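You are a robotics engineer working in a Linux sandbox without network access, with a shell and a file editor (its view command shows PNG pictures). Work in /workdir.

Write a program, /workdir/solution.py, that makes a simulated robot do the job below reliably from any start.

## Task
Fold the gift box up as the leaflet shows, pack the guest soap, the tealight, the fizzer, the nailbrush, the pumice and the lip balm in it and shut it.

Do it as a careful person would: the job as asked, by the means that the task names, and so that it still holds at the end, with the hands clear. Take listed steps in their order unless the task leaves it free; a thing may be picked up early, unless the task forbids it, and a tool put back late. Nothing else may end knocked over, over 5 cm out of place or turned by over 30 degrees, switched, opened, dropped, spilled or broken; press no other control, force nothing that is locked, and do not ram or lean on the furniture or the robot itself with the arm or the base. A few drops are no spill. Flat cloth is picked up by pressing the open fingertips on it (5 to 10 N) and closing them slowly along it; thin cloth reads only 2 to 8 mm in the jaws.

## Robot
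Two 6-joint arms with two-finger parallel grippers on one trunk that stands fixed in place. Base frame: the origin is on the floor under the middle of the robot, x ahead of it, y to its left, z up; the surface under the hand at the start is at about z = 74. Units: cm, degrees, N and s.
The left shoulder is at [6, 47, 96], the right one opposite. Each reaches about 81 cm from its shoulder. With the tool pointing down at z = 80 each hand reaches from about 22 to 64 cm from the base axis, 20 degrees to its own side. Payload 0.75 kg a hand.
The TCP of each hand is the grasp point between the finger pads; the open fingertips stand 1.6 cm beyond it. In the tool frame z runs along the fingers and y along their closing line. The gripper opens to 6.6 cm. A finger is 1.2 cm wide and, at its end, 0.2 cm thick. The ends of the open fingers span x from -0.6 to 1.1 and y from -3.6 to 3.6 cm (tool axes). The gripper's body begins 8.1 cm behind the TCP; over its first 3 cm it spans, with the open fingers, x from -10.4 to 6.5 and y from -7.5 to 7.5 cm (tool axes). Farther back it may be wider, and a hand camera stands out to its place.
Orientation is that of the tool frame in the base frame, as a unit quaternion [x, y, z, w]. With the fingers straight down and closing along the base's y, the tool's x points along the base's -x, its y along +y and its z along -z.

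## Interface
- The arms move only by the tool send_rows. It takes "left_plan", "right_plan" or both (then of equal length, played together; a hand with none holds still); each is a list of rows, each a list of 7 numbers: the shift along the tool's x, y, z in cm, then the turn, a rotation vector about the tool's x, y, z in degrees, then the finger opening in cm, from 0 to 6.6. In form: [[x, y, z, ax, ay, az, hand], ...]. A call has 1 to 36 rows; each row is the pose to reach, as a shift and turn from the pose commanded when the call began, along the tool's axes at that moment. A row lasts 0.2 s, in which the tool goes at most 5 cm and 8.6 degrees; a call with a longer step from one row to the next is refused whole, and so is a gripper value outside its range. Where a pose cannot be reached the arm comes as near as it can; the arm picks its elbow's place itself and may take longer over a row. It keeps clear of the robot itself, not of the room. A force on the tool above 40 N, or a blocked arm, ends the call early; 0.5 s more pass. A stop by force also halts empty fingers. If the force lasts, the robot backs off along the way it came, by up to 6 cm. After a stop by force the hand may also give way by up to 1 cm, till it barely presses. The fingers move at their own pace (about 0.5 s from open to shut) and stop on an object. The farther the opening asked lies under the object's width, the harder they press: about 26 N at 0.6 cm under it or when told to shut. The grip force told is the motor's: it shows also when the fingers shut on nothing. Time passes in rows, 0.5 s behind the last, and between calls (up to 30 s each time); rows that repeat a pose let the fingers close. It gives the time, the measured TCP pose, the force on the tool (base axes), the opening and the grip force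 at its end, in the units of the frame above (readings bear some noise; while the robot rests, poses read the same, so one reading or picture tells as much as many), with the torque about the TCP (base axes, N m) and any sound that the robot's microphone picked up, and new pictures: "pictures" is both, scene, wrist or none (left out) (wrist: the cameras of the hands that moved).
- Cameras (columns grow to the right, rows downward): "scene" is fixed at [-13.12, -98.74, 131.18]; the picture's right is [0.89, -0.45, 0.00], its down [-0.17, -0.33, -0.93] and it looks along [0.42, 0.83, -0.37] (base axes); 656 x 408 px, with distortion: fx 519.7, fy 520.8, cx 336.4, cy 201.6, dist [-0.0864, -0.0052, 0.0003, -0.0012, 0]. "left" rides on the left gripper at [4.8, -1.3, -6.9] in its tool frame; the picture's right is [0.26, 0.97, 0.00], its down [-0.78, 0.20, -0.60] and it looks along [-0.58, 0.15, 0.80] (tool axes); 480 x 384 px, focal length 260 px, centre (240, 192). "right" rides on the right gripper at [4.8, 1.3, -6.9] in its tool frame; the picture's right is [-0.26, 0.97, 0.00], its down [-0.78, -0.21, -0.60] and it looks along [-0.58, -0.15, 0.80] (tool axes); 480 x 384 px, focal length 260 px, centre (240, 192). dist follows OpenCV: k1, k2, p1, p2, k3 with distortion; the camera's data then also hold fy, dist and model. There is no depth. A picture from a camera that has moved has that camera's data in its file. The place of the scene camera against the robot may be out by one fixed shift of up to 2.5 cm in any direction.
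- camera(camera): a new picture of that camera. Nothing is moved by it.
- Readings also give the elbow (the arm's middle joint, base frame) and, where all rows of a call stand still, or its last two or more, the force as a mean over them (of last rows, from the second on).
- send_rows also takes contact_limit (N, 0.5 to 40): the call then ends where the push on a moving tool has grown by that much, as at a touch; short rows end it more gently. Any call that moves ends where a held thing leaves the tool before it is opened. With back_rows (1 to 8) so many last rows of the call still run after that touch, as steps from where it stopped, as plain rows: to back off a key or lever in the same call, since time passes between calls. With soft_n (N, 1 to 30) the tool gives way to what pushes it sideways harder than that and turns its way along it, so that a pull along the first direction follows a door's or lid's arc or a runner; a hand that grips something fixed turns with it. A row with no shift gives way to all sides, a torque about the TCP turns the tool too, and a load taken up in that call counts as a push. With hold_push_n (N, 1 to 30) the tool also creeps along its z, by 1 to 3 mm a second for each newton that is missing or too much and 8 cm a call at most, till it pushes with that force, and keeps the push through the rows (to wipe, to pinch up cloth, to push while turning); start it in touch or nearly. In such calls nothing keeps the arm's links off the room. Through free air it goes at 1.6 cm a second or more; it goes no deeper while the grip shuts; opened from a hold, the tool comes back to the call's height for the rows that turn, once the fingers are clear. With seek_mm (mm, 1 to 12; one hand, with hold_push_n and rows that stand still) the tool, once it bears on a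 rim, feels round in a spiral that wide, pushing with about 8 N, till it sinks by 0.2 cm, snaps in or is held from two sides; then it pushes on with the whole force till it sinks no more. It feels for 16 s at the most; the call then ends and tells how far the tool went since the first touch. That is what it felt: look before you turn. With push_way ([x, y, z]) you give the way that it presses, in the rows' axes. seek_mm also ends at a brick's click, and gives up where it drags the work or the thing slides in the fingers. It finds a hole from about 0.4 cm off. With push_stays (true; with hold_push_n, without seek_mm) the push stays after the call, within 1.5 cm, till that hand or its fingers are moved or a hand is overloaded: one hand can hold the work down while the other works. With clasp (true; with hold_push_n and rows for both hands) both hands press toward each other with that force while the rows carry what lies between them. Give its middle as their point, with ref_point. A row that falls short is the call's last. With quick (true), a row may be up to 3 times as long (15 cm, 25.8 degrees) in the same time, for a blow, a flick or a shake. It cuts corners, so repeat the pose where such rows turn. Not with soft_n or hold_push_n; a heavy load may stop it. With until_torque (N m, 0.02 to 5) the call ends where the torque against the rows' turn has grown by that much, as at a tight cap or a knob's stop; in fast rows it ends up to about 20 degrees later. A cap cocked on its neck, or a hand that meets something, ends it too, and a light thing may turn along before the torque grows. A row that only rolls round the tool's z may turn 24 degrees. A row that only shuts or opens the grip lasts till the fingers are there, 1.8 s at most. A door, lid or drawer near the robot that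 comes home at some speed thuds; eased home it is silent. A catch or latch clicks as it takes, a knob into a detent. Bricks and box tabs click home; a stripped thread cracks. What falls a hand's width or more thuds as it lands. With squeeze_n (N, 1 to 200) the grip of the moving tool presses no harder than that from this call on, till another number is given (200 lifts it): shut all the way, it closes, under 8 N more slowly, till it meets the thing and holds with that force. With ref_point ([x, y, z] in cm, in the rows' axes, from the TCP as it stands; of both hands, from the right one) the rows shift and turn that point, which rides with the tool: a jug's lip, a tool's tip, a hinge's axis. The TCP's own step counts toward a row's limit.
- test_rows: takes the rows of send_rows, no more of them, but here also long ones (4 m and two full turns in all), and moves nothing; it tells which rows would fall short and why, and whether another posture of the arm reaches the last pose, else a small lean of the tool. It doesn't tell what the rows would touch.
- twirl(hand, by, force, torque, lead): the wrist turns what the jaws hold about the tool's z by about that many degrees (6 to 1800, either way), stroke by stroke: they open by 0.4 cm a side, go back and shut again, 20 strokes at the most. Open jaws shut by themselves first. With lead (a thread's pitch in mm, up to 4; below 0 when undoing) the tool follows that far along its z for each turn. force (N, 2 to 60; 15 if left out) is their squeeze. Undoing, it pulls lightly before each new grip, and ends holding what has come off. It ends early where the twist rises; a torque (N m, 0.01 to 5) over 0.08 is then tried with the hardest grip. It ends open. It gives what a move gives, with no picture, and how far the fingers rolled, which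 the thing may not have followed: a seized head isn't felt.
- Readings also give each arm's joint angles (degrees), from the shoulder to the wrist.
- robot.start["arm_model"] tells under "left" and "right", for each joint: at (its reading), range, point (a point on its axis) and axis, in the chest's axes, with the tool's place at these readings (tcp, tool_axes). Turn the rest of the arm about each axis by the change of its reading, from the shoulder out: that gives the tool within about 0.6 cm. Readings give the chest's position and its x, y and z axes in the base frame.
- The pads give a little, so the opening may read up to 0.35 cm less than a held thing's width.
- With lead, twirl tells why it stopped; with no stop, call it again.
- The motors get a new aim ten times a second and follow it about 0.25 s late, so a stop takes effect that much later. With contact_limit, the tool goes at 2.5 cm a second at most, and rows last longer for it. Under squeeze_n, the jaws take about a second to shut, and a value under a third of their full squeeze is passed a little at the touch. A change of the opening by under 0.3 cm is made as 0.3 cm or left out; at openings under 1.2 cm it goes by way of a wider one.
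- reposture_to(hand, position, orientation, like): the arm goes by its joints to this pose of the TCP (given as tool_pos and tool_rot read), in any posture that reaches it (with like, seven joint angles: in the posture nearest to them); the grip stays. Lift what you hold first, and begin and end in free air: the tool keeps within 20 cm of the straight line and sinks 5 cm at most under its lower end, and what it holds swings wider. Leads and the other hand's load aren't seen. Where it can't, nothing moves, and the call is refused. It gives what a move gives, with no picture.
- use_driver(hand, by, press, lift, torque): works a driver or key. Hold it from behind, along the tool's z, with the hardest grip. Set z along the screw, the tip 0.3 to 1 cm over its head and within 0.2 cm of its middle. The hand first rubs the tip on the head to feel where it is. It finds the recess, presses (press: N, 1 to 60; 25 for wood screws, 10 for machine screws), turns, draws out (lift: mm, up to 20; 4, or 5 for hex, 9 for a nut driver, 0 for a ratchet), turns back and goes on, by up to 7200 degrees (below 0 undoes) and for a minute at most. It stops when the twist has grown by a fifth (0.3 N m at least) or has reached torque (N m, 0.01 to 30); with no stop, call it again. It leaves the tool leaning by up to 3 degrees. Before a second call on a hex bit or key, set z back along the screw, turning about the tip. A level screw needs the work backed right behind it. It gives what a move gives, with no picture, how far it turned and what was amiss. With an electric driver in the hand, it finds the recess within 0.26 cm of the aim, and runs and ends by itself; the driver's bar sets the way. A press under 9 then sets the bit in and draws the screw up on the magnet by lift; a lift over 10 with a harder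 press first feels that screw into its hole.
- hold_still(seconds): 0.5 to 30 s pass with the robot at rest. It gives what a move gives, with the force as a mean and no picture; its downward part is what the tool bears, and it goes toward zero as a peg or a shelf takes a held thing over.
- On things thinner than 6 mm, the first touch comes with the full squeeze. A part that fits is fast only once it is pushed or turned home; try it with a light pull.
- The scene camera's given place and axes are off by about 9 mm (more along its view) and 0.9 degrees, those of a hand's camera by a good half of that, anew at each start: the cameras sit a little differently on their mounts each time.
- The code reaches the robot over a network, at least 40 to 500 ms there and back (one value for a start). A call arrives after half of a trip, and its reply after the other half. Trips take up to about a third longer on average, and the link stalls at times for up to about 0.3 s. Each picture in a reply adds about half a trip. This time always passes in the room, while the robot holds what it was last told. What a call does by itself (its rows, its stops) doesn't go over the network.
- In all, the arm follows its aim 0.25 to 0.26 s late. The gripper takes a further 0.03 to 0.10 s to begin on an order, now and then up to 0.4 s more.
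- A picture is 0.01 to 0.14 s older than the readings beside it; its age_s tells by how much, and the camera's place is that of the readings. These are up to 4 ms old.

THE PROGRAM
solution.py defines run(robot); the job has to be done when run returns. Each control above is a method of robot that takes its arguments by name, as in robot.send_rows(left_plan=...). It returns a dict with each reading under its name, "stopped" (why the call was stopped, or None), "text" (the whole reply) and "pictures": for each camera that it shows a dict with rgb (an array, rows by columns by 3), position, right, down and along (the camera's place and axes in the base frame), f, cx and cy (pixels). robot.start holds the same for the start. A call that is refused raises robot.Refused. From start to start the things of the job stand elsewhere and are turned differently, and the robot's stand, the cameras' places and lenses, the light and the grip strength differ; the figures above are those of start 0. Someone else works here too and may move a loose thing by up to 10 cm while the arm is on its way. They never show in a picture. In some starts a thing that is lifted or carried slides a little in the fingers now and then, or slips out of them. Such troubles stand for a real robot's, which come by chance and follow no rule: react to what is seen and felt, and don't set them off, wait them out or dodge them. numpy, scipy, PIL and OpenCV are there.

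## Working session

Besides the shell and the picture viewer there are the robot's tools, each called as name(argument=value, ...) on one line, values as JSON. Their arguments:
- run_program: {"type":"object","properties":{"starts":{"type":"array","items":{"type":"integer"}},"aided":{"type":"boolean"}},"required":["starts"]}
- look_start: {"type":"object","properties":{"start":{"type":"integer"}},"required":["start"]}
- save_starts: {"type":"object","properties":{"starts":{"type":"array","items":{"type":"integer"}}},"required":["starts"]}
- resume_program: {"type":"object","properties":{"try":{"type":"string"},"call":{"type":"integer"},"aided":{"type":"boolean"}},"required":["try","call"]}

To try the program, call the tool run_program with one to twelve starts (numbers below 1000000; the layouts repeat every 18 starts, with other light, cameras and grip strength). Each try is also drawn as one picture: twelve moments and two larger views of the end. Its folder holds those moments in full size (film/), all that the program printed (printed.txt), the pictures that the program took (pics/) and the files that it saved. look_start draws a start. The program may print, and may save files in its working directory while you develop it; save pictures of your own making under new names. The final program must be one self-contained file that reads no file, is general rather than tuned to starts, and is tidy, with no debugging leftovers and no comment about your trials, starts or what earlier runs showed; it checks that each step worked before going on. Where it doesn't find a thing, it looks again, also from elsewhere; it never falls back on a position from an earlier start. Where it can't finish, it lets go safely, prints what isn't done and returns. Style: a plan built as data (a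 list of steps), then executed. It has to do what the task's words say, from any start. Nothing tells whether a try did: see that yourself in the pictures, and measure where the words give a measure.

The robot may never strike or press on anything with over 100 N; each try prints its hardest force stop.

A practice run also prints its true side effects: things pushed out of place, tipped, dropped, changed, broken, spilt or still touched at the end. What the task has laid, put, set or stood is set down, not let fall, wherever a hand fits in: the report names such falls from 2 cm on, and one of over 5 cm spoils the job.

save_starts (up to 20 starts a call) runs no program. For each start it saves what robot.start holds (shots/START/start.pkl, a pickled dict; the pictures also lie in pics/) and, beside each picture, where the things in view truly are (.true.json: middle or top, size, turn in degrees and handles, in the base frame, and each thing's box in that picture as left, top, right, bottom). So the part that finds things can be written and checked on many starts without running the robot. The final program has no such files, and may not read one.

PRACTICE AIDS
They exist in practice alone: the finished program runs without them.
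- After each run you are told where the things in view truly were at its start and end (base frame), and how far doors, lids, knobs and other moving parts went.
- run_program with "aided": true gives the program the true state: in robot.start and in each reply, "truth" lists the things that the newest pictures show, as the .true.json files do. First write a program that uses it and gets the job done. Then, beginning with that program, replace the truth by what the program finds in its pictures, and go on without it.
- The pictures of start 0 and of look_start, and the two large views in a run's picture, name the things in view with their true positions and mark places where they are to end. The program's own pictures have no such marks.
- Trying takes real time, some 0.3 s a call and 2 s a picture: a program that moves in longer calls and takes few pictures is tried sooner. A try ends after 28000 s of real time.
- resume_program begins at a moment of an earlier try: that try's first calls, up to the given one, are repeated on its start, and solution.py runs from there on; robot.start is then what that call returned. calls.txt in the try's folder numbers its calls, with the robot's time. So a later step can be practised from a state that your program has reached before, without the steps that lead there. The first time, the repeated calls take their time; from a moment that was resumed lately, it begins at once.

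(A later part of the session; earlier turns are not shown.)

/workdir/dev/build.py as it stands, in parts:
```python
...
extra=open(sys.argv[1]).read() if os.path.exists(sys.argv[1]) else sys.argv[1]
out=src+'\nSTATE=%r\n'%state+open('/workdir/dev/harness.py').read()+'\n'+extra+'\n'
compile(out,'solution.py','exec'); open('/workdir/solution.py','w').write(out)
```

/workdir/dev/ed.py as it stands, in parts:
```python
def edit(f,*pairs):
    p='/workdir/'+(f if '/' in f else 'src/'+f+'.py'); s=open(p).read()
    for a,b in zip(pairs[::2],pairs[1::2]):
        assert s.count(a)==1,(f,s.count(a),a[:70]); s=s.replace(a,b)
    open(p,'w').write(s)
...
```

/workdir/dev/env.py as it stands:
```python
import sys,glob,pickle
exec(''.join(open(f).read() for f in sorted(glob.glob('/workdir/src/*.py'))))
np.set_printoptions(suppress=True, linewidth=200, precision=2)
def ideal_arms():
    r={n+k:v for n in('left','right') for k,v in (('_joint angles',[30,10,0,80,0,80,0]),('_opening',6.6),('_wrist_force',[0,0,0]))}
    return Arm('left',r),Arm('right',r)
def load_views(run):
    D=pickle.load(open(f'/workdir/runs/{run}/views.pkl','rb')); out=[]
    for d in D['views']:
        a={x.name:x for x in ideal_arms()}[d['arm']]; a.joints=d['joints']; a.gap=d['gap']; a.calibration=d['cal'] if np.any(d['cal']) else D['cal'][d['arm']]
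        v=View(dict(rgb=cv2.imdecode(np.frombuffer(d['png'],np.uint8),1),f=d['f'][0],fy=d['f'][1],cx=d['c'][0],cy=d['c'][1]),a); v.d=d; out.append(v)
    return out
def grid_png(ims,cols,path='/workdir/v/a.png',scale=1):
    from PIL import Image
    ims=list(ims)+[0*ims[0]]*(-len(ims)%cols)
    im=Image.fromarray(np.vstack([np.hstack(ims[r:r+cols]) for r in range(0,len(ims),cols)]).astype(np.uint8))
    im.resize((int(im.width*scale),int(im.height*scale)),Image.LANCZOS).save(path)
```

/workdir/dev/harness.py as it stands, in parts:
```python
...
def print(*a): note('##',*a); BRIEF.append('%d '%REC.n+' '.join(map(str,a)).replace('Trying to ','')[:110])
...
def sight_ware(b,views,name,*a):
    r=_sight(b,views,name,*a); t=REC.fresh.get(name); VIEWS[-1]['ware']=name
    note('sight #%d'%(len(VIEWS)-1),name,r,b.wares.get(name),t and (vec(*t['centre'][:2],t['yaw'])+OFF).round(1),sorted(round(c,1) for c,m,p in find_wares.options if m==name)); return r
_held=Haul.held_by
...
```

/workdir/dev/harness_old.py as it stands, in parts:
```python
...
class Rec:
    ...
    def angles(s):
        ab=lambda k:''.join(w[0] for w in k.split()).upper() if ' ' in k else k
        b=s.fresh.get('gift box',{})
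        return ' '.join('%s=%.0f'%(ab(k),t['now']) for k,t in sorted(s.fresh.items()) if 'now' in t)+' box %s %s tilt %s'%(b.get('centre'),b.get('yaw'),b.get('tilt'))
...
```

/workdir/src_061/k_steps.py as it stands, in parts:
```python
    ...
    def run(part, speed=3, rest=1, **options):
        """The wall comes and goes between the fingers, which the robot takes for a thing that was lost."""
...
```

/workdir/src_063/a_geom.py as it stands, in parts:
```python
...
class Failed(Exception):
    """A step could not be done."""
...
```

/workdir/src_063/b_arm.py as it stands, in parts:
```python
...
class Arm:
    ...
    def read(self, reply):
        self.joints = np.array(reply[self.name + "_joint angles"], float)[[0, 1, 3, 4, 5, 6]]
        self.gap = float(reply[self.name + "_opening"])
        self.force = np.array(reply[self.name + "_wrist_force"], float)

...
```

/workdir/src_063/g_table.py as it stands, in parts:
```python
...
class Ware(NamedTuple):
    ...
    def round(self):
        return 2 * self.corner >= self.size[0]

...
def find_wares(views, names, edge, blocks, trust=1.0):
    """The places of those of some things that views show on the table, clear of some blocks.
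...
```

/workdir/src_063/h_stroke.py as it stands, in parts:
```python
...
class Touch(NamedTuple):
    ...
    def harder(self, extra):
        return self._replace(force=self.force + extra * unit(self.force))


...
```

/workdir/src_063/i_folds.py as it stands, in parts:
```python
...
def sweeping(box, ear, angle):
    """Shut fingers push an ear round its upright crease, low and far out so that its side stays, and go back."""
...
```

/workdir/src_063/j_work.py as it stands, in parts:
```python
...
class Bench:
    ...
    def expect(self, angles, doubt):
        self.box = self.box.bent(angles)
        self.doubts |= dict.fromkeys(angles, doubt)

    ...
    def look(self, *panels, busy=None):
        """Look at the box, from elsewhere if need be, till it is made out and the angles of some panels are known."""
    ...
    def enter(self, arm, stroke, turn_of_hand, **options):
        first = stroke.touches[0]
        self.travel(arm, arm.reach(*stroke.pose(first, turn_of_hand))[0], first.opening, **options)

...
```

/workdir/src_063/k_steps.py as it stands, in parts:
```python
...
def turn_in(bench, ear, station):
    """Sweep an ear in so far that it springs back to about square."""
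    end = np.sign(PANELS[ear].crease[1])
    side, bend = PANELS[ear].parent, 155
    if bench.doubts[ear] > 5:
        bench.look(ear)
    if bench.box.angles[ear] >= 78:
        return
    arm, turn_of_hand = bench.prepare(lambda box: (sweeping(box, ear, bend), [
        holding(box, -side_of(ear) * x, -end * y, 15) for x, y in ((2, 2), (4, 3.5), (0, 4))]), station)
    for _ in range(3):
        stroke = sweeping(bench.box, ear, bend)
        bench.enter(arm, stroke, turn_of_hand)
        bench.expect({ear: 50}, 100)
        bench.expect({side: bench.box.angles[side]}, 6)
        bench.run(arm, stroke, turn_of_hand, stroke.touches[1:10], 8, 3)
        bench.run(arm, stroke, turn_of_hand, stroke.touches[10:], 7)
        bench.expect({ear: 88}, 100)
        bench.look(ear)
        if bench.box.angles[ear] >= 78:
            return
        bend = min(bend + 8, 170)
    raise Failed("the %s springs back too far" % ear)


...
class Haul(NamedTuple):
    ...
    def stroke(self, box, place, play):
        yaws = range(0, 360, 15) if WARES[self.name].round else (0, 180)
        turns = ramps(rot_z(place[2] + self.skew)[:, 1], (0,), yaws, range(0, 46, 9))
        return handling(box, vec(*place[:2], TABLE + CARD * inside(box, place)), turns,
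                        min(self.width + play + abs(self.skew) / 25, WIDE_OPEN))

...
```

```bash
cd /workdir && cat > /tmp/e1.py <<'EOF'
exec(open('dev/ed.py').read())
edit('src/k_steps.py','''        bench.look(ear)
        if bench.box.angles[ear] >= 78:
            return
        bend = min(bend + 8, 170)
    raise Failed("the %s springs back too far" % ear)
''','''        bench.look(ear)
        if bench.box.angles[ear] >= 78:
            break
        bend = min(bend + 8, 170)
    else:
        raise Failed("the %s springs back too far" % ear)
    if bench.box.angles[side] < 87:
        square_side(bench, arm, stroke, turn_of_hand, side)


def square_side(bench, arm, stroke, turn_of_hand, side):
    """Give a side that leans out a firmer press than the one with which the stroke on its ear ended."""
    press, near, above = stroke.touches[-3:]
    bench.enter(arm, stroke._replace(touches=[above]), turn_of_hand)
    bench.run(arm, stroke, turn_of_hand, [near, press.harder(4)], 4, 2)
    bench.run(arm, stroke, turn_of_hand, [near, above], 4)
    bench.expect({side: bench.box.angles[side] + 2}, 6)
    bench.look(side)
''')
EOF
cat dev/ed.py; cat dev/lg.sh dev/sp.sh; sed -n 100,145p src/g_table.py; grep -n "== step" runs/063_start48/log.txt
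```

```text
def edit(f,*pairs):
    p='/workdir/'+(f if '/' in f else 'src/'+f+'.py'); s=open(p).read()
    for a,b in zip(pairs[::2],pairs[1::2]):
        assert s.count(a)==1,(f,s.count(a),a[:70]); s=s.replace(a,b)
    open(p,'w').write(s)
def between(f,a,b,new):
    p='/workdir/'+(f if '/' in f else 'src/'+f+'.py'); s=open(p).read()
    i=s.index(a); k=s.index(b,i+1) if b else len(s); open(p,'w').write(s[:i]+new+s[k:])
#!/bin/bash
# lg.sh run from to
sed 's/np.float64//g; s/  */ /g; s/\[ /[/g; s/\. / /g; s/\.\]/]/g' runs/$1/log.txt | awk -v a=$2 -v b=$3 '$1>=a && $1<=b' | cut -c1-${4:-200}
#!/bin/bash
# sp.sh run from to : spy lines without the box place and the idle arm
sed 's/np.float64//g; s/  */ /g; s/\[ /[/g; s/\. / /g; s/\.\]/]/g' runs/$1/log.txt | awk -v a=$2 -v b=$3 '$1>=a && $1<=b' | grep -v 'miss\|glance\|prepared' | sed 's/ spy//; s/box \[[^]]*\]//; s/stopped in row.*hand)//' | sed "s/ $4 \[[^]]*\] F\[[^]]*\]//" | cut -d' ' -f1,3- | cut -c1-130
        x, y, angle = best[1]
        axes = rot_z(angle) @ rot_y(30)
        return vec(x, y, TABLE) + axes @ (9, 0, 16), axes, vec(9.3, 21.6, 17)

    def spots(self, edge, blocks):
        """The cells in the middle of small things on the table, clear of some blocks, how well each stands out,
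        and how it looks."""
        points = np.dstack([self.x, self.y, np.full(self.x.shape, TABLE + 0.2)])
        free = self.known & ~self.card & (self.x > edge + 0.5) & (distance(points, blocks) > 0.5)
        own = np.array([image - cv2.resize(median_filter((image * free)[1::3, 1::3], 9), image.shape[::-1])
                        for image in self.traits])
        odd = np.minimum(np.linalg.norm(own.T / (0.06, 0.07, 0.3, 0.08), axis=-1), 1).T
        clear = disc_mean(odd, free, 0, 1.9) - disc_mean(odd, free, 3.2, 4.4)
        chosen = (clear > 0.25) & (disc_mean(1.0 * free, free | True, 0, 1.5) > 0.7) & (np.abs(self.y) < 59) & (self.x < 82)
        return points[chosen], clear[chosen], np.array([disc_mean(image, free, 0, 1.5)[chosen] for image in own]).T


def find_wares(views, names, edge, blocks, trust=1.0):
    """The places of those of some things that views show on the table, clear of some blocks.
    With less trust in their looks, they are known more by their shape."""
    points, clear, looks = Chart(views, 1.6, edge).spots(edge, blocks)
    options = []
    for name in names:
        own = np.array(WARES[name].looks)
        scatter = vec(0.02, 0.02, 0.1, 0.025) + vec(0.2, 0.2, 0, 0.3) * np.abs(own)
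        costs = trust * np.linalg.norm((looks - own) / scatter, axis=1) + 4 * (0.8 - clear)
        for _ in range(3):
            if costs.min(initial=np.inf) > 4.5:
                break
            point = points[costs.argmin()]
            view = max(views, key=lambda v: v.fitness(point))
            place, share = fit_ware(view, WARES[name], point, 1.4)
            options.append((costs.min() + 10 * (0.9 - share), name, place))
            costs[np.linalg.norm(points - point, axis=1) < 3] = np.inf
    found = {}
    for cost, name, place in sorted(options, key=lambda option: option[0]):
        if cost < 4.5 and name not in found and all(np.hypot(*(place - p)[:2]) > 2.5 for p in found.values()):
            found[name] = place
    find_wares.options = options
    return found


def covered(view, points):
    """How surely a view shows something else than card round each point, from -1 to 1."""
    disc = np.array([(r * cos(a), r * sin(a), 0) for r in (0.6, 1.2) for a in range(0, 360, 45)])
    return -view.lookup(view.evidence, view.project(points[..., None, :] + disc)).mean(-1)
2:19 48 == step 0 fold up the near side
25:57 122 == step 1 fold up the far side
44:84 182 == step 2 turn in the right front ear
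58:112 259 == step 3 turn in the left front ear
63:123 292 == step 4 roll the front wall over and lock it
```

```bash
cd /workdir && cat > /tmp/e1.py <<'EOF'
exec(open('dev/ed.py').read())
edit('src/k_steps.py','''        bench.look(ear)
        if bench.box.angles[ear] >= 78:
            return
        bend = min(bend + 8, 170)
    raise Failed("the %s springs back too far" % ear)
''','''        bench.look(ear)
        if bench.box.angles[ear] >= 78:
            break
        bend = min(bend + 8, 170)
    else:
        raise Failed("the %s springs back too far" % ear)
    if bench.box.angles[side] < 87:
        square_side(bench, arm, sweeping(bench.box, ear, bend), turn_of_hand, side)


def square_side(bench, arm, stroke, turn_of_hand, side):
    """Give a side that leans out a firmer press than the one that ends the stroke on its ear."""
    press, near, above = stroke.touches[-3:]
    bench.enter(arm, stroke._replace(touches=[above]), turn_of_hand)
    bench.run(arm, stroke, turn_of_hand, [near, press.harder(4)], 4, 2)
    bench.run(arm, stroke, turn_of_hand, [near, above], 4)
    bench.expect({side: bench.box.angles[side] + 2}, 6)
    bench.look(side)
''')
edit('src/g_table.py','''    find_wares.options = options
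''','')
edit('dev/harness.py',",sorted(round(c,1) for c,m,p in find_wares.options if m==name))",")")
EOF
python /tmp/e1.py; dev/lg.sh 063_start48 20 123 220 | grep -v miss; dev/sp.sh 063_start48 123 215 xx | head -120
```

```text
20 57 glance l #20 [(0.71)] err [0.3 -0.1 -0.6] | 
24 66 glance r #21 [(0.69)] err [0.1 -0.3 -0 ] | 
24 66 prepared right q [44 33 97 45 45 81] hold [39 55 78 47 29 -94]
29 80 glance r #22 [(0.75)] LS=-0~3 err [0.1 -0.2 0.1] | LS=1
34 96 glance r* #23 [(0.75)] LS=11~3 err [-0.1 -0.1 0 ] | LS=9
57 122 glance r* #24 [(0.7)] LS=93~2 LFE=-42~4 LBE=-42~2 err [0.1 -0.1 -0.1] | LFE=-42 LS=93
57 122 == step 1 fold up the far side
61 133 glance r #25 [(0.94)] LFE=-42~4 err [-0 -0.1 -0.3] | LBE=-42
65 142 glance l #26 [(0.78)] LFE=-42~4 err [0 -0.1 -0.4] | 
65 142 prepared left q [33 49 70 41 35 -58] hold [39 56 76 53 48 104]
69 158 glance l #27 [(0.78)] RS=10~3 LFE=-42~4 err [0.2 -0.1 -0.4] | RS=9
70 160 glance l* #28 [(0.8)] LFE=-41~3 err [0.1 -0.1 -0.3] | 
84 182 glance l* #29 [(0.78)] RS=86~2 RFE=-22~4 RBE=-23~2 err [0.1 0.2 0 ] | RS=86
84 182 == step 2 turn in the right front ear
86 187 shift [44.7 0.8 25.8] -> [40 -2.5 0 ]
87 190 glance r #30 [(0.88)] RFE=-22~4 err [0.2 -0.2 -0.4] | 
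94 201 glance r* #31 [(0.98)] RFE=-21~2 err [-0.1 0.1 -0.2] | LS=90 RBE=-22 RFE=-22
96 207 glance l #32 [(0.95)] err [0.1 0 0.1] | 
100 217 glance r #33 [(0.87)] err [0.1 0 0.3] | 
100 217 prepared right q [23 42 84 64 41 -112] hold [56 48 82 1 33 135]
104 232 glance r* #34 [(0.85)] RS=87~2 RFE=81~2 err [0 -0.1 -0.2] | RFE=82
106 239 SQ 8 RS=92 box [40.4 -3.1 -0.3] l [-2.3 2.1 0.8] F[-10 6 16] r [10.6 -5.6 3.6] F[17 4 -5]
108 246 glance r* #35 [(0.89)] RS=87~2 err [0.1 0 0.4] | RS=86
108 246 SQ after 86.1
110 253 SQ 14 RS=92 box [40.3 -3.1 -2.3] l [-2 2.2 0.8] F[-8 0 14] r [10.6 -5.2 3.4] F[17 1 -2]
112 259 glance r* #36 [(0.89)] RS=87~2 err [0 -0.2 0.7] | RS=86
112 259 SQ after 86.1
112 259 == step 3 turn in the left front ear
115 267 glance l #37 [(0.97)] err [0.2 -0.2 0.5] | 
119 276 glance r #38 [(0.71)] err [-0.1 -0.4 0.1] | 
119 276 prepared right q [41 19 128 85 40 -67] hold [49 52 78 25 29 -6]
123 292 glance r* #39 [(0.86)] LS=88~2 LFE=89~2 err [-0 -0.1 0.6] | LFE=88 LS=86
123 292 == step 4 roll the front wall over and lock it
123 == step 4 roll the front wall over and lock it
124  l [2.3 1.9 0.8] F[-3 5 16] r [2.5 -28.1 34.6] F[9 4 4]
125  l [2.2 2.1 8.4] F[0 2 -6] r [2.5 -28.2 34.6] F[8 4 3]
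126  l [3.3 3.6 9.3] F[-4 5 2] r [2.5 -28.2 34.6] F[6 2 3]
127  l [-0.1 4 1.1] F[0 -0 3] r [2.4 -28.2 34.5] F[5 2 2]
128  l [-0.1 4 0.7] F[-5 6 30] r [2.4 -28.2 34.6] F[5 2 1]
129  l [0 4 0.8] F[-8 7 24] r [2.4 -28.2 34.6] F[5 1 2]
130  l [0 4 0.8] F[-7 8 22] r [0.1 -15.4 6.2] F[1 1 3]
131  l [0 4 0.7] F[-8 8 22] r [-0.2 -15.6 0.5] F[1 -0 17]
132  l [0.1 3.9 0.8] F[-6 13 25] r [-0.5 -14.1 0.5] F[-5 -12 -2]
133 FW=1 WT=-1  l [-0 3.9 0.8] F[-5 11 23] r [-1.1 -11.3 7.1] F[-1 -2 -7]
134  l [-0 4.1 0.7] F[-3 4 22] r [0 -15.5 6.5] F[-1 -2 -6]
135  l [0 4 0.8] F[-5 5 23] r [-4.3 -12 12.3] F[9 5 -3]
136  l [0 4 0.8] F[-4 4 22] r [-0.2 -15.3 6.3] F[-8 -8 2]
137  l [0 4 0.7] F[-4 3 22] r [-0.4 -15.5 0.5] F[-6 -4 13]
138  l [0 4 0.8] F[-2 8 22] r [-0.4 -14.2 0.5] F[-4 -11 -4]
139 FW=28 IW=11 WT=12  l [-0 4 0.7] F[-2 8 21] r [-0.6 -11.9 7.1] F[-1 -6 -4]
140 FW=8 IW=0 WT=0  l [0 4 0.8] F[-2 1 23] r [-0.1 -15.5 6.5] F[-2 -3 -5]
141  l [0 4 0.7] F[-2 3 24] r [-4.4 -12.1 12.4] F[8 5 -4]
142  l [0 4 0.7] F[-3 3 22] r [1.6 -28 34.4] F[2 0 -4]
143  l [-0.1 4.2 8.4] F[-0 2 -5] r [1.6 -28.1 34.5] F[2 -0 -2]
144  l [2.7 1.3 9.9] F[-12 9 2] r [1.6 -28.1 34.6] F[5 1 0]
145  l [-0.1 2.9 1.4] F[-5 5 5] r [1.6 -28 34.6] F[4 1 0]
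146  l [-0.1 2.9 0.8] F[-5 6 29] r [1.6 -27.9 34.7] F[4 1 -1]
147  l [-0.1 2.9 0.8] F[-7 7 23] r [1.6 -27.9 34.7] F[5 0 -1]
148  l [-0.1 2.9 0.9] F[-6 4 23] r [0.1 -18.8 6.6] F[2 2 4]
149 FW=74 IW=7 RFE=87 RS=83 WT=8  l [-0.1 2.9 0.9] F[-1 4 24] r [-0.2 -11.2 6.9] F[-7 -8 3]
150 FW=92 IW=12 LS=85 RFE=104 WT=21  l [-0.1 2.9 0.9] F[0 4 23] r [-0.6 -7.6 6.5] F[-8 -12 4]
151 RFE=105 WT=41  l [-0.1 2.9 0.9] F[-2 7 24] r [-0.7 -6.7 5.7] F[-8 -10 6]
152 RFE=104 WT=55  l [-0.1 2.9 0.9] F[-4 6 24] r [-0.6 -6.5 5.1] F[-7 -9 6]
153 RFE=103 WT=60  l [-0.1 2.9 0.9] F[-4 5 24] r [-0.6 -6.3 4.9] F[-8 -7 7]
154 IW=30 RS=84 WT=58  l [-0.1 2.9 0.9] F[-7 6 22] r [-0.5 -6.2 4.4] F[-9 -9 10]
155 IW=33 WT=59  l [-0.1 2.9 0.8] F[-6 6 23] r [-0.4 -6 4.3] F[-10 -8 11]
156 FW=91 IW=55 RFE=101 RS=85 WT=48  l [-0.1 2.9 0.8] F[-2 5 22] r [-0.2 -5.6 4.4] F[-9 -12 15]
157 IW=58 LS=86 RFE=100  l [-0.1 2.9 0.8] F[-2 5 22] r [-0.1 -5.6 4.2] F[-3 -8 15]
158 !! : the held thing left the tool; the commanded pose is now the []
158 IW=65 LS=87 RFE=94 RS=87 WT=64  l [-0.1 2.9 0.9] F[-3 2 1] r [-0.3 -5.6 2.9] F[-2 -2 0]
159 IW=67 WT=65  l [-0.1 2.9 0.8] F[-0 4 24] r [-0.4 -5.6 2.6] F[-0 -5 8]
160 IW=68 WT=64  l [-0.1 2.9 0.8] F[-0 5 25] r [-0.4 -5.6 2.3] F[-7 -14 6]
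161 !! : the held thing left the tool; the commanded pose is now the []
161 FW=86 IW=79 RFE=89 WT=56  l [-0.1 2.9 0.9] F[-3 3 1] r [-0.5 -6 1.1] F[-3 -3 -1]
162  l [-0.1 2.9 0.8] F[-5 7 24] r [-0.5 -5.9 1 ] F[-3 -10 -3]
163 !! : the held thing left the tool; the commanded pose is now the []
163 FW=87 IW=87  l [-0 2.9 0.9] F[-4 3 1] r [-0.5 -6 0.6] F[-4 -3 1]
164 IW=91 WT=52  l [-0.1 2.8 0.9] F[-2 5 23] r [-0.5 -6 0.6] F[-5 -11 20]
165 IW=96 WT=48  l [-0.1 2.8 0.9] F[-2 6 24] r [-0.5 -6.1 0.6] F[8 7 3]
166 FW=89 IW=110 LS=88 RFE=90 RS=88 WT=46  l [-0.1 2.8 0.9] F[-2 6 24] r [-0.5 -6.5 0.6] F[7 8 -0]
167 IW=112 WT=45  l [-0.1 2.8 0.9] F[-2 4 25] r [-0.6 -6.5 0.5] F[8 8 -0]
168 IW=114 WT=43  l [-0.1 2.8 0.9] F[-2 2 22] r [-0.5 -6.5 0.5] F[4 9 -6]
169 FW=90 IW=124 WT=35  l [-0.1 2.8 0.8] F[-0 -1 23] r [-0.6 -6.5 0.6] F[-9 -6 2]
170 FW=91 IW=121 WT=56  l [-0.1 2.9 0.8] F[5 -6 20] r [-0.4 -7.1 0.6] F[-12 -12 6]
170 ## Trying to roll the front wall over and lock it: TEST abort.
171 FW=52 IW=73 RFE=84 RS=86 WT=35  l [-0 2.8 0.9] F[3 -5 21] r [-0.6 -7.3 7.2] F[-0 -2 -6]
172  l [-0.1 4.8 6.7] F[9 -8 -6] r [-0.6 -7.3 7.3] F[0 0 -5]
174  l [-0.2 4.8 6.8] F[7 -8 -6] r [0.9 -27.5 34.3] F[9 5 4]
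176  l [0.2 34.2 34.5] F[8 -4 3] r [0.8 -27.6 34.3] F[6 3 3]
177  l [0.1 34.3 34.5] F[6 -3 2] r [-3.4 -10.5 16.8] F[-11 -7 -1]
178  l [0.1 34.4 34.5] F[5 -3 2] r [0.9 -27.6 34.3] F[8 5 5]
179  l [2.7 1.3 10.1] F[-7 8 2] r [0.9 -27.8 34.3] F[7 4 3]
180  l [0.4 2.1 1.3] F[-7 7 5] r [0.9 -27.8 34.3] F[6 2 3]
181  l [0.4 2.3 0.8] F[-6 5 28] r [0.8 -27.6 34.3] F[5 2 3]
182  l [0.3 2.2 0.8] F[-7 8 23] r [0.8 -27.6 34.3] F[6 3 2]
183  l [0.4 2.2 0.9] F[-6 7 24] r [-0.2 -13.2 10.6] F[2 2 4]
184 FW=76 RFE=87 RS=85  l [0.2 2.2 0.9] F[-5 6 24] r [0.1 -5.9 5 ] F[-9 -9 4]
185 FW=69 RFE=86 RS=84  l [0.3 2.2 0.8] F[-5 6 23] r [-0 -6.8 5 ] F[-1 -2 -7]
186  l [0.3 2.2 0.8] F[-5 6 24] r [0 -6.6 4.1] F[-8 -9 3]
187 FW=76 IW=92 RFE=88 RS=87 WT=27  l [0.3 2.2 0.8] F[-3 8 24] r [0.2 -6.4 3.6] F[-8 -13 4]
188 FW=84 IW=97 RFE=89 WT=30  l [0.3 2.2 0.9] F[-0 6 23] r [0.3 -6 2.9] F[-8 -15 3]
189 FW=86 IW=96 WT=31  l [0.2 2.2 0.9] F[-2 6 23] r [0.2 -5.8 2.7] F[-8 -15 4]
190 !! : the held thing left the tool; the commanded pose is now the []
190 FW=85 IW=97 WT=36  l [0.3 2.2 0.9] F[-4 4 2] r [-0 -6 1] F[-3 -4 -0]
191 FW=84 IW=96  l [0.3 2.2 0.8] F[0 6 23] r [-0.1 -6.1 1.1] F[-1 -7 -6]
192 !! : the held thing left the tool; the commanded pose is now the []
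192 FW=86 IW=101 RS=88 WT=38  l [0.3 2.2 0.9] F[-4 4 3] r [-0 -6.1 0.6] F[-4 -4 2]
193  l [0.3 2.2 0.8] F[-2 6 24] r [-0.1 -6.2 0.6] F[-8 -14 19]
194 IW=105 WT=35  l [0.2 2.1 0.8] F[-3 7 24] r [-0.1 -6.2 0.6] F[9 8 1]
195 IW=107 WT=33  l [0.3 2.1 0.9] F[-4 8 24] r [-0 -6.2 0.6] F[11 13 -4]
196 IW=108 WT=32  l [0.3 2.2 0.9] F[-2 6 24] r [-0.1 -6.1 0.6] F[13 14 -5]
197 IW=109 LS=89 RS=89  l [0.3 2.2 0.9] F[-6 4 22] r [-0 -6.1 0.5] F[7 13 -8]
198 FW=89 IW=119 RFE=90 WT=39  l [0.3 2.4 0.9] F[-0 -3 21] r [-0.1 -6.5 0.6] F[-11 -7 5]
199 FW=91 IW=123 LS=90 WT=51  l [0.2 2.4 0.8] F[4 -6 22] r [0 -7 0.6] F[-12 -12 6]
200 FW=90 IW=120 WT=49  l [0.3 2.3 0.9] F[0 -1 23] r [0 -6.9 1.5] F[0 -1 -8]
201 FW=91 IW=121 WT=58  l [0.3 2.3 0.9] F[-0 -2 23] r [0.1 -7.2 1.5] F[9 7 -2]
202 IW=120 WT=60  l [0.4 2.3 0.9] F[-0 0 22] r [0 -7.3 1.5] F[3 0 13]
203 IW=119  l [0.4 2.3 0.9] F[-1 -1 23] r [0.2 -7.2 1.2] F[2 0 14]
204 WT=61  l [0.4 2.3 0.9] F[-0 -0 22] r [0.1 -7.2 0.6] F[4 2 14]
205  l [0.2 2.4 0.8] F[-1 -0 22] r [-0 -7.2 0.6] F[5 4 -4]
206 FW=90 IW=117 WT=51  l [0.2 2.4 0.8] F[-1 -1 23] r [-0.2 -6.9 1.6] F[2 2 -7]
207 FW=91 IW=121 WT=59  l [0.3 2.3 0.8] F[-2 -0 23] r [-0.1 -7.3 1.6] F[6 3 -8]
208 IW=120 WT=60  l [0.3 2.3 0.8] F[-0 -1 22] r [-0.1 -7.3 1.6] F[4 1 15]
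209 IW=119  l [0.4 2.3 0.8] F[-2 -1 22] r [-0.1 -7.2 1.6] F[2 -1 21]
210 WT=61  l [0.4 2.3 0.8] F[-1 -1 22] r [-0.1 -7.3 1.5] F[1 -1 26]
211  l [0.3 2.3 0.8] F[-2 1 24] r [-0.1 -7.2 1.5] F[-6 -7 -2]
212 FW=90 IW=117 WT=53  l [0.3 2.3 0.8] F[-1 -0 23] r [-0.1 -6.9 1.6] F[3 3 -9]
213 FW=91 IW=121 WT=59  l [0.2 2.3 0.8] F[-1 1 24] r [-0.2 -7.2 1.6] F[-4 -5 -4]
214 IW=120 WT=60  l [0.3 2.3 0.8] F[-0 -2 21] r [-0.1 -7.2 1.6] F[-4 -6 14]
215 IW=119  l [0.3 2.3 0.8] F[0 -2 22] r [-0.1 -7.2 1.6] F[-1 -3 19]
```

```bash
cd /workdir && cat dev/fr2.py | head -40; for s in runs/063_start*; do echo $s $(grep -n "== step [45] " $s/log.txt | awk '{print $1}' | cut -d: -f2 | tr '\n' ' '); done; cat src/d_box.py | sed -n 1,80p
```

```text
# fr2.py runs: tip y,z in the fold phase of the front roll
exec(open('/workdir/dev/env.py').read())
import re,os
st=rolling(Box((0,0,0))); print('nominal',' '.join('%.1f,%.1f'%tuple(st.pose(t,st.turns[12])[0][1:]-(0,74)) for t in st.touches[6:15]))
for run in sys.argv[1:]:
    L=pickle.load(open(f'/workdir/runs/{run}/log.pkl','rb')); txt=open(f'/workdir/runs/{run}/log.txt').read()
    a=int(re.search(r'(\d+) \d+ == step 4',txt).group(1))
    Vs=pickle.load(open(f'/workdir/runs/{run}/views.pkl','rb'))['views']
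    def op(e): return [(x,e['kw'][x+'_plan'][-1][6]) for x in('left','right') if x+'_plan' in e['kw']]
    i,n=[(i,x) for i,e in enumerate(L) if a<e['n'] for x,o in op(e) if abs(o-4.5)<1e-6][0]
    v=[v for v in Vs if 'post' in v and v['n']<=L[i]['n']][-1]; p=v['post'][0]; R=rot_z(p[2]); O=vec(*p[:2],74)
    arm={x.name:x for x in ideal_arms()}[n]; s=''; last=None
    for e in L[i:i+10]:
        r=e['reply']
        if r.get('stopped') and 'left the' in r['stopped']: continue
        arm.read(r); arm.calibration=e['arms'][n]['cal']; tip,rot=arm.pose(); t=(tip-O)@R
        s+=' %.1f,%.1f'%(t[1],t[2])
    T=v['truth']; print(run[-2:],n[0],s,'|',' '.join('%.0f'%T[k]['now'] for k in('left side','right side','left front ear','right front ear')),'err',(wrap(p-vec(*T['gift box']['centre'][:2],T['gift box']['yaw'])-v['off'])@R).round(1))
runs/063_start33 118 160
runs/063_start35 117 187
runs/063_start37 123 174
runs/063_start41 127 174
runs/063_start44 137 186
runs/063_start46 119 165
runs/063_start48 123
runs/063_start50 127 171
runs/063_start52 140 194
runs/063_start57 120 171
runs/063_start58 131 177
runs/063_start61 123 184


# ---------------------------------------------------------------- the box

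CARD = 0.3


class Panel:
    """A piece of the flat blank in the box's own axes, x across the box and y toward the lid.
    The first two corners are the ends of the crease that joins it to its parent."""

    def __init__(self, parent, *corners):
        self.parent = parent
        self.corners = np.array([(x, y, CARD / 2) for x, y in corners])
        self.crease = self.corners[:2].mean(0)
        along = np.abs(unit(self.corners[1] - self.corners[0]))
        out = unit((self.corners[2] - self.crease) * (1 - along))
        self.axes = np.column_stack([out, along, UP])
        self.length, self.half, _ = ((self.corners - self.crease) @ self.axes).max(0)

    def edges(self):
        """The ends of each edge and the way out of the panel there."""
        for a, b in zip(self.corners, np.roll(self.corners, -1, 0)):
            normal = unit(np.cross(b - a, UP))
            yield a, b, normal * np.sign(normal @ (a - self.corners.mean(0)))


def whole(parent, *corners):
    """A panel across the box's middle, from its corners on one side."""
    first, *others = corners
    return Panel(parent, (-first[0], first[1]), *corners, *((-x, y) for x, y in reversed(others)))


def pair(name, parent, *corners):
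    """A panel on each side of the box, from its corners on the right."""
    return {side + " " + name: Panel(parent.replace("its", side), *((sign * x, y) for x, y in corners))
            for side, sign in (("right", 1), ("left", -1))}


PANELS = {"base": whole(None, (9.15, -7.4), (9.15, 7.42)),
          "front wall": whole("base", (9.15, -7.4), (9.15, -12.11)),
          "wall top": whole("front wall", (8.82, -12.11), (8.8, -12.77)),
          "inner wall": whole("wall top", (8.8, -12.77), (8.64, -17.4)),
          **pair("tab", "inner wall", (3.4, -17.4), (6.4, -17.4), (6.4, -17.7), (3.4, -17.7)),
          **pair("side", "base", (9.15, -7.07), (9.15, 7.07), (13.89, 7.07), (13.89, -7.07)),
          **pair("front ear", "its side", (9.35, -7.07), (13.7, -7.07), (13.7, -11), (12.8, -12.99), (9.35, -12.99)),
          **pair("back ear", "its side", (9.35, 7.07), (13.7, 7.07), (13.7, 10.4), (12.7, 12.35), (9.35, 12.35)),
          "back wall": whole("base", (9.15, 7.42), (9.15, 12.11)),
          "lid": whole("back wall", (8.72, 12.11), (8.72, 25.9)),
          **pair("wing", "lid", (8.72, 12.4), (8.72, 25.22), (12.62, 23.62), (12.62, 16.85), (11.65, 15.03),
                 (10.68, 13.72), (9.6, 12.87)),
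          "flap": whole("lid", (8.2, 25.9), (7.12, 29.8))}


def family(panel):
    """A panel and all that hang on it."""
    return [panel] + [name for child in PANELS if PANELS[child].parent == panel for name in family(child)]


def rolled(wall, fold):
    """The angles of the front's three creases, when its inner half is folded so far over."""
    top = min(max(fold / 2, fold - 14), 90)
    return {"front wall": wall, "wall top": top, "inner wall": fold - top}


class Box:
    """Where the box lies (x, y and turn) and how far each crease is bent."""

    def __init__(self, place, angles=None):
        self.place = np.array(place, float)
        self.angles = dict.fromkeys(PANELS, 0.0) | (angles or {})
        self.carried = {"base": (vec(place[0], place[1], TABLE), rot_z(place[2]))}

    def bent(self, angles):
        return Box(self.place, self.angles | angles)

    def at(self, place):
        return Box(place, self.angles)

    def point(self, x, y, z=0.0):
```

```bash
cd /workdir && cat > dev/fw.py <<'EOF'
# fw.py runs: per call FW/WT/IW truth through the front wall step (needs spy logs)
import sys,re
for run in sys.argv[1:]:
    txt=open(f'/workdir/runs/{run}/log.txt').read().split('\n')
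    on=False; st={}; out=[]; pre={}
    for l in txt:
        if '== step 4' in l: on=True; out.append('[%s]'%' '.join('%s%s'%(k,pre.get(k)) for k in('LS','RS','LFE','RFE')))
        if '== step 5' in l: break
        d=dict(re.findall(r'\b([A-Z]+)=(-?\d+)(?![~\d])',l.split('|')[-1] if '|' in l else l))
        pre.update(d)
        if on and 'spy' in l and any(k in d for k in('WT','IW')) and int(pre.get('FW',0))>60: out.append('%s/%s'%(pre.get('WT'),pre.get('IW')))
        if on and 'click' in l: out.append('CLICK')
        if on and '##' in l: out.append('FAIL')
    print(run[-2:],' '.join(out)[:420])
EOF
python dev/fw.py runs/063_start* 2>/dev/null | head -0; python dev/fw.py $(cd runs; ls -d 063_start*)
```

```text
33 [LS91 RS88 LFE84 RFE88] 12/7 20/11 41/12 54/12 59/12 85/11 87/11 98/13 98/25 98/44 98/50 97/61 86/78 72/101 70/110 70/109 71/110 71/109 CLICK 80/100 80/99
35 [LS92 RS90 LFE86 RFE80] 18/7 27/12 43/12 59/12 61/12 83/12 98/15 98/26 98/28 98/40 98/49 98/59 87/77 73/99 70/110 FAIL 70/108 57/63 61/65 69/75 68/75 69/77 55/98 39/118 37/120 35/122 69/111 71/109 70/109 70/110 71/110 77/103 80/101 CLICK 80/100 79/100
37 [LS86 RS91 LFE87 RFE85] 18/7 27/11 42/12 59/12 61/12 82/12 85/11 98/15 98/25 98/45 98/50 97/59 86/77 72/101 70/110 70/108 71/110 72/109 77/103 79/102 78/101 79/101 CLICK 80/101 80/99
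41 [LS91 RS92 LFE89 RFE88] 23/9 31/12 50/13 62/13 68/13 85/13 90/12 99/17 99/25 99/26 99/41 98/53 96/47 98/60 90/72 76/94 71/109 70/109 71/109 78/103 CLICK 80/100 80/99
44 [LS90 RS92 LFE86 RFE89] 7/6 26/12 45/12 59/12 64/12 84/11 86/11 98/15 99/23 99/24 99/39 98/48 98/57 96/63 86/78 71/109 70/108 71/109 79/102 CLICK 80/101 80/99
46 [LS88 RS90 LFE87 RFE87] 13/7 26/12 44/12 57/12 64/12 84/12 85/10 98/15 98/25 98/40 98/52 94/44 76/68 63/83 58/89 55/93 70/109 CLICK 80/100 80/99
48 [LS86 RS86 LFE88 RFE82] 8/7 21/12 41/12 55/12 60/12 58/30 59/33 48/55 48/58 64/65 65/67 64/68 56/79 56/87 52/91 48/96 46/110 45/112 43/114 35/124 56/121 FAIL 27/92 30/97 31/96 36/97 36/96 38/101 35/105 33/107 32/108 32/109 39/119 51/123 49/120 58/121 60/120 60/119 61/119 51/117 59/121 60/120 60/119 61/119 53/117 59/121 60/120 60/119 61/119 50/108 CLICK FAIL 25/95 32/96 40/100 39/94 39/102 38/104 36/114 37/119 36/121 
50 [LS92 RS92 LFE84 RFE92] 21/7 30/11 48/12 62/12 67/11 74/23 75/23 94/21 98/27 98/28 99/40 98/49 98/58 87/76 73/99 70/110 70/109 71/110 71/109 72/108 79/101 CLICK 80/101 80/99
52 [LS88 RS92 LFE88 RFE88] 8/6 26/12 45/12 59/12 64/12 83/12 88/11 98/15 99/24 99/25 98/44 97/51 97/49 97/59 92/69 74/96 72/109 70/108 71/109 74/107 CLICK 80/101 80/99
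57 [LS92 RS91 LFE82 RFE88] 8/7 22/12 43/12 57/12 62/12 83/12 85/11 98/14 99/23 99/24 98/44 98/48 97/51 97/60 87/76 73/99 71/109 70/109 71/109 77/104 CLICK 81/100 80/99
58 [LS89 RS92 LFE92 RFE88] 15/8 23/13 43/13 56/13 63/13 85/12 88/12 98/13 99/23 99/38 98/50 98/59 91/70 78/91 71/109 70/109 71/109 73/108 CLICK 80/100 80/99
61 [LS88 RS92 LFE82 RFE89] 9/7 23/12 41/13 53/13 60/13 76/14 81/11 97/13 98/22 97/44 97/43 98/51 88/75 90/67 83/83 72/101 71/109 70/109 71/109 CLICK 80/100 80/99
```

```bash
cd /workdir && cat dev/sd.py; python dev/sd.py $(cd runs; ls -d 06[123]_start*) 2>&1 | cut -c1-200 | tail -40
```

```text
# sd.py runs: true (estimated) side angles at the start of steps
exec(open('/workdir/dev/env.py').read())
import re
for run in sys.argv[1:]:
    txt=open(f'/workdir/runs/{run}/log.txt').read(); Vs=pickle.load(open(f'/workdir/runs/{run}/views.pkl','rb'))['views']
    near='right' if cos(Vs[0]['place'][2])<0 else 'left'; far='left' if near=='right' else 'right'; s=run[-11:]
    for k in (2,3,4,5):
        m=re.search(r'(\d+) \d+ == step %d '%k,txt)
        if not m: break
        v=[v for v in Vs if 'post' in v and v['n']<=int(m.group(1))][-1]
        s+=' | '+' '.join('%.0f(%.0f)'%(v['truth'].get(x+' side',{}).get('now',0),v['post'][1][x+' side']) for x in(near,far))
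        if k==4: s+=' ears '+' '.join('%.0f'%v['truth'].get(x+' front ear',{}).get('now',0) for x in(near,far))
    print(s)
061_start33 | 86(86) 85(86) | 86(87) 86(85) | 86(87) 86(86) ears 87 82
061_start34 | 90(92) 85(85) | 90(91) 85(85) | 92(93) 85(86) ears 88 82 | 90(90) 89(89)
061_start35 | 94(96) 90(88) | 90(91) 90(90) | 82(82) 90(91) ears 84 81
061_start37 | 88(90) 89(88) | 88(90) 89(89) | 86(88) 89(89) ears 87 85
061_start39 | 90(91) 86(87) | 90(91) 86(86) | 90(90) 86(86) ears 89 82 | 90(90) 89(88)
061_start40 | 90(91) 86(86) | 90(89) 86(87) | 91(89) 86(88) ears 88 82 | 90(90) 89(89)
061_start42 | 93(96) 90(89) | 90(90) 90(91) | 90(88) 90(91) ears 87 86 | 90(90) 90(90)
061_start43 | 90(90) 84(85) | 90(90) 85(86) | 92(90) 85(86) ears 90 92 | 92(92) 89(88)
061_start44 | 85(86) 84(85) | 85(86) 85(84) | 85(84) 85(87) ears 88 88 | 85(86) 81(79)
061_start45 | 90(92) 87(86) | 90(91) 87(86) | 92(93) 87(87) ears 87 81 | 90(90) 90(90)
061_start47 | 85(86) 87(88) | 85(86) 88(87) | 86(87) 88(88) ears 88 87 | 89(88) 90(89)
061_start48 | 93(95) 90(90) | 90(90) 90(91) | 86(86) 90(91) ears 87 81
062_start33 | 91(91) 91(90) | 90(91) 92(91) | 91(91) 92(92) ears 88 83
062_start35 | 93(93) 89(87) | 90(91) 88(88) | 83(82) 88(89) ears 84 81
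062_start36 | 86(86) 86(86) | 86(86) 86(86) | 87(88) 86(87) ears 87 85
062_start37 | 87(90) 88(87) | 87(90) 88(88) | 84(86) 88(89) ears 87 85
062_start38 | 87(89) 91(91) | 87(88) 91(91) | 87(89) 91(91) ears 89 81
062_start41
062_start44 | 89(91) 86(87) | 89(90) 87(86) | 92(93) 86(87) ears 88 90
062_start46 | 89(90) 90(89) | 89(90) 90(90) | 87(86) 90(89) ears 86 81
062_start48 | 89(90) 89(89) | 89(87) 89(91) | 83(84) 89(89) ears 88 80
062_start49 | 90(90) 88(88) | 90(90) 88(88) | 92(92) 88(88) ears 90 82
062_start50 | 89(88) 87(87) | 89(87) 88(88) | 84(85) 88(88) ears 88 84
062_start51 | 90(90) 86(86) | 90(91) 87(86) | 86(87) 87(87) ears 89 81
063_start33 | 94(94) 90(89) | 90(91) 91(90) | 88(88) 91(91) ears 88 84 | 90(90) 90(90)
063_start35 | 95(94) 92(90) | 90(91) 90(90) | 92(92) 90(91) ears 86 80 | 90(90) 90(90)
063_start37 | 90(92) 91(90) | 90(92) 91(90) | 86(88) 91(92) ears 87 85 | 90(89) 90(90)
063_start41 | 90(90) 91(91) | 90(88) 91(91) | 92(93) 91(92) ears 88 89 | 92(91) 91(90)
063_start44 | 90(93) 90(89) | 90(93) 90(89) | 92(91) 90(91) ears 88 86 | 92(92) 91(90)
063_start46 | 91(92) 88(89) | 91(95) 89(88) | 90(91) 88(89) ears 87 87 | 90(90) 90(89)
063_start48 | 93(93) 86(86) | 90(93) 86(87) | 86(88) 86(87) ears 88 82
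063_start50 | 87(87) 91(90) | 90(90) 92(92) | 92(91) 92(92) ears 92 84 | 92(91) 90(89)
063_start52 | 94(96) 88(87) | 93(96) 88(88) | 92(93) 88(87) ears 88 88 | 90(90) 90(90)
063_start57 | 88(89) 92(92) | 88(89) 92(92) | 91(90) 92(92) ears 88 82 | 90(90) 90(90)
063_start58 | 90(88) 89(89) | 90(91) 89(89) | 92(94) 89(90) ears 88 92 | 92(91) 90(90)
063_start61 | 90(90) 88(88) | 90(91) 88(88) | 92(91) 88(89) ears 89 82 | 90(91) 90(90)
```

```bash
cd /workdir && cat dev/bd.py; python dev/bd.py 0,1 $(cd runs; ls -d 063_start*) 2>&1 | cut -c1-170 | tail -40; dev/lg.sh 063_start48 70 84 200
```

```text
# bd.py runs: every bending of a side: the last touches (radial, z miss | F radial, F z) and the outcome
exec(open('/workdir/dev/env.py').read())
import re
steps=[int(x) for x in sys.argv[1].split(',')]
for run in sys.argv[2:]:
    lines=open(f'/workdir/runs/{run}/log.txt').read().split('\n'); Vs=pickle.load(open(f'/workdir/runs/{run}/views.pkl','rb'))['views']
    plan=make_plan(Box(Vs[0]['place'])); step=None; seq=[]; out=[]
    for l in lines+['0 0 end']:
        if not l: continue
        m=re.search(r'== step (\d+)',l)
        if m: step=int(m.group(1))
        if step not in steps: continue
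        n=int(l.split()[0]) if l.split()[0].isdigit() else 0
        if ' miss ' in l and (not seq or n-seq[-1][0]<=1):
            a,b=[np.array(x.split(),float) for x in re.findall(r'\[(.*?)\]',l)]; seq.append((n,a,b)); continue
        if len(seq)>=4 and ('!!' in l or 'glance' in l):
            panel=plan[step].arguments[0]; sg=-side_of(panel) or 1; ax=0 if side_of(panel) else 1
            v=[v for v in Vs if v['n']>seq[-1][0] and 'post' in v]; t=v[0]['truth'].get(panel.replace(' wing',' lid wing').replace('flap','lid flap'),{}).get('now',0) if v else 0
            if t>30 or '!!' in l: out.append('  %d@%d '%(step,seq[0][0])+' '.join('%+.1f,%+.1f|%d,%d'%(sg*a[ax],a[2],sg*b[ax],b[2]) for _,a,b in seq[2:])+(' STOP' if '!!' in l else '')+' => %.0f'%t)
        seq=[]
        if ' miss ' in l: a,b=[np.array(x.split(),float) for x in re.findall(r'\[(.*?)\]',l)]; seq=[(n,a,b)]
    print(run); print('\n'.join(out))
063_start33
  0@53 +0.1,+0.3|-8,21 +0.1,+0.3|-4,22 +0.1,+0.3|-8,24 => 94
  1@75 +0.7,+0.1|-7,2 -0.0,+0.6|-5,11 -0.7,+1.2|-3,16 -0.6,+1.1|-2,19 -0.6,+0.9|-2,22 -0.2,+0.5|-4,20 -0.2,+0.4|-7,21 => 90
063_start35
  0@50 -0.2,+0.3|-10,22 -0.2,+0.3|-9,24 -0.2,+0.2|-1,25 => 95
  1@72 +0.5,+0.1|-5,7 -0.2,+0.5|-5,13 -0.8,+1.1|-3,20 -0.8,+1.0|-5,22 -0.6,+0.6|-4,18 -0.4,+0.4|-4,19 -0.4,+0.4|-7,20 => 92
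063_start37
  0@48 +0.2,+0.5|-1,16 +0.2,+0.4|-3,16 +0.1,+0.4|-4,18 => 94
  1@82 -0.2,+0.4|-8,11 -0.9,+1.1|-3,18 -0.7,+0.9|-4,19 -0.6,+0.7|-5,20 -0.3,+0.2|-5,18 -0.3,+0.2|-8,21 => 91
063_start41
  0@54 +0.2,+0.4|-13,22 +0.2,+0.4|-8,22 +0.2,+0.5|-11,23 => 94
  1@86 +0.2,-0.1|-11,-3 -0.4,+0.5|-9,10 -0.9,+1.1|-3,18 -0.9,+0.9|-3,21 -0.7,+0.4|-6,17 -0.6,+0.3|-5,20 -0.6,+0.3|-9,19 => 91
063_start44
  0@65 +0.1,+0.4|-3,20 +0.0,+0.4|-2,19 +0.1,+0.4|-3,21 => 94
  1@96 +0.4,-0.0|-12,-3 -0.4,+0.6|-6,11 -1.0,+1.1|-3,18 -0.8,+1.0|-6,19 -0.7,+0.8|-3,21 -0.5,+0.4|-6,18 -0.4,+0.3|-6,19 => 90
063_start46
  0@53 +0.1,+0.3|-13,21 +0.1,+0.3|-13,22 => 91
  1@75 +0.5,-0.0|-9,-3 -0.2,+0.5|-7,10 -1.0,+1.2|-4,14 -0.8,+1.1|-3,17 -0.7,+0.9|-3,20 -0.6,+0.7|-5,20 -0.4,+0.2|-5,19 => 88
063_start48
  0@51 -0.0,+0.3|-16,21 +0.0,+0.4|-5,21 +0.0,+0.4|-7,24 => 93
  1@74 +0.5,+0.1|-9,-2 -0.2,+0.7|-6,11 -1.2,+1.0|-5,11 -1.3,+1.0|-7,17 -1.2,+0.9|-8,16 -1.1,+0.8|-6,20 -1.0,+0.6|-6,20 => 86
063_start50
  0@51 -0.1,+0.7|-5,28 -0.1,+0.7|-9,31 -0.1,+0.6|-10,34 => 95
  1@82 +0.5,-0.1|-8,1 -0.1,+0.5|-5,13 -0.7,+1.2|-2,19 -0.5,+1.0|-6,21 -0.3,+0.6|-3,20 -0.1,+0.3|-6,21 -0.2,+0.3|-4,24 => 91
063_start52
  0@59 -0.2,+0.4|-8,25 -0.2,+0.3|-7,25 -0.2,+0.3|-12,27 => 94
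  1@90 -2.0,+0.4|-5,19 -2.0,+0.4|-5,21 -2.0,+0.3|-7,21 => 83
  1@104 -1.6,+0.8|-5,21 -1.5,+0.8|-5,21 -1.4,+0.7|-6,25 => 88
063_start57
  0@44 -0.1,+0.3|-12,24 -0.1,+0.4|-6,26 -0.1,+0.3|-9,28 => 95
  1@75 +0.5,+0.0|-11,-2 -0.1,+0.6|-5,11 -0.8,+1.2|-3,17 -0.7,+1.0|-5,18 -0.6,+0.8|-6,21 -0.3,+0.4|-4,16 -0.3,+0.3|1,23 => 92
063_start58
  0@58 -0.4,+0.5|-8,27 -0.3,+0.6|-5,30 -0.3,+0.5|-10,31 => 95
  1@89 +0.8,+0.1|-7,1 -0.1,+0.5|-3,10 -0.7,+1.2|-3,16 -0.6,+1.0|-3,18 -0.5,+0.9|-5,21 -0.3,+0.7|-3,21 -0.2,+0.4|-7,19 => 89
063_start61
  0@50 +0.1,+0.4|-4,17 +0.1,+0.4|-1,17 +0.1,+0.3|-6,18 => 93
  1@79 +0.8,+0.2|-4,7 -0.1,+0.6|-5,12 -0.9,+1.1|-2,18 -0.8,+1.0|-4,18 -0.7,+0.9|-4,21 -0.6,+0.8|-5,22 -0.4,+0.3|-5,20 => 88
70 160 glance l* #28 [(0.8)] LFE=-41~3 err [0.1 -0.1 -0.3] | 
74 169 miss [-1.25 -0.59 0.23] F [9 -10 -3]
75 170 miss [-1.35 -0.51 -0.21] F [8 -13 -5]
76 171 miss [-0.52 -0.47 0.11] F [9 -10 -2]
77 172 miss [0.19 -0.49 0.66] F [6 -1 11]
78 172 miss [1.23 -0.41 0.97] F [5 -4 11]
79 173 miss [1.3 -0.42 0.99] F [7 -3 17]
80 174 miss [1.16 -0.42 0.86] F [8 -6 16]
81 175 miss [1.13 -0.4 0.76] F [6 -3 20]
82 176 miss [1.03 -0.39 0.64] F [6 -1 20]
84 182 glance l* #29 [(0.78)] RS=86~2 RFE=-22~4 RBE=-23~2 err [0.1 0.2 0 ] | RS=86
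84 182 == step 2 turn in the right front ear
```

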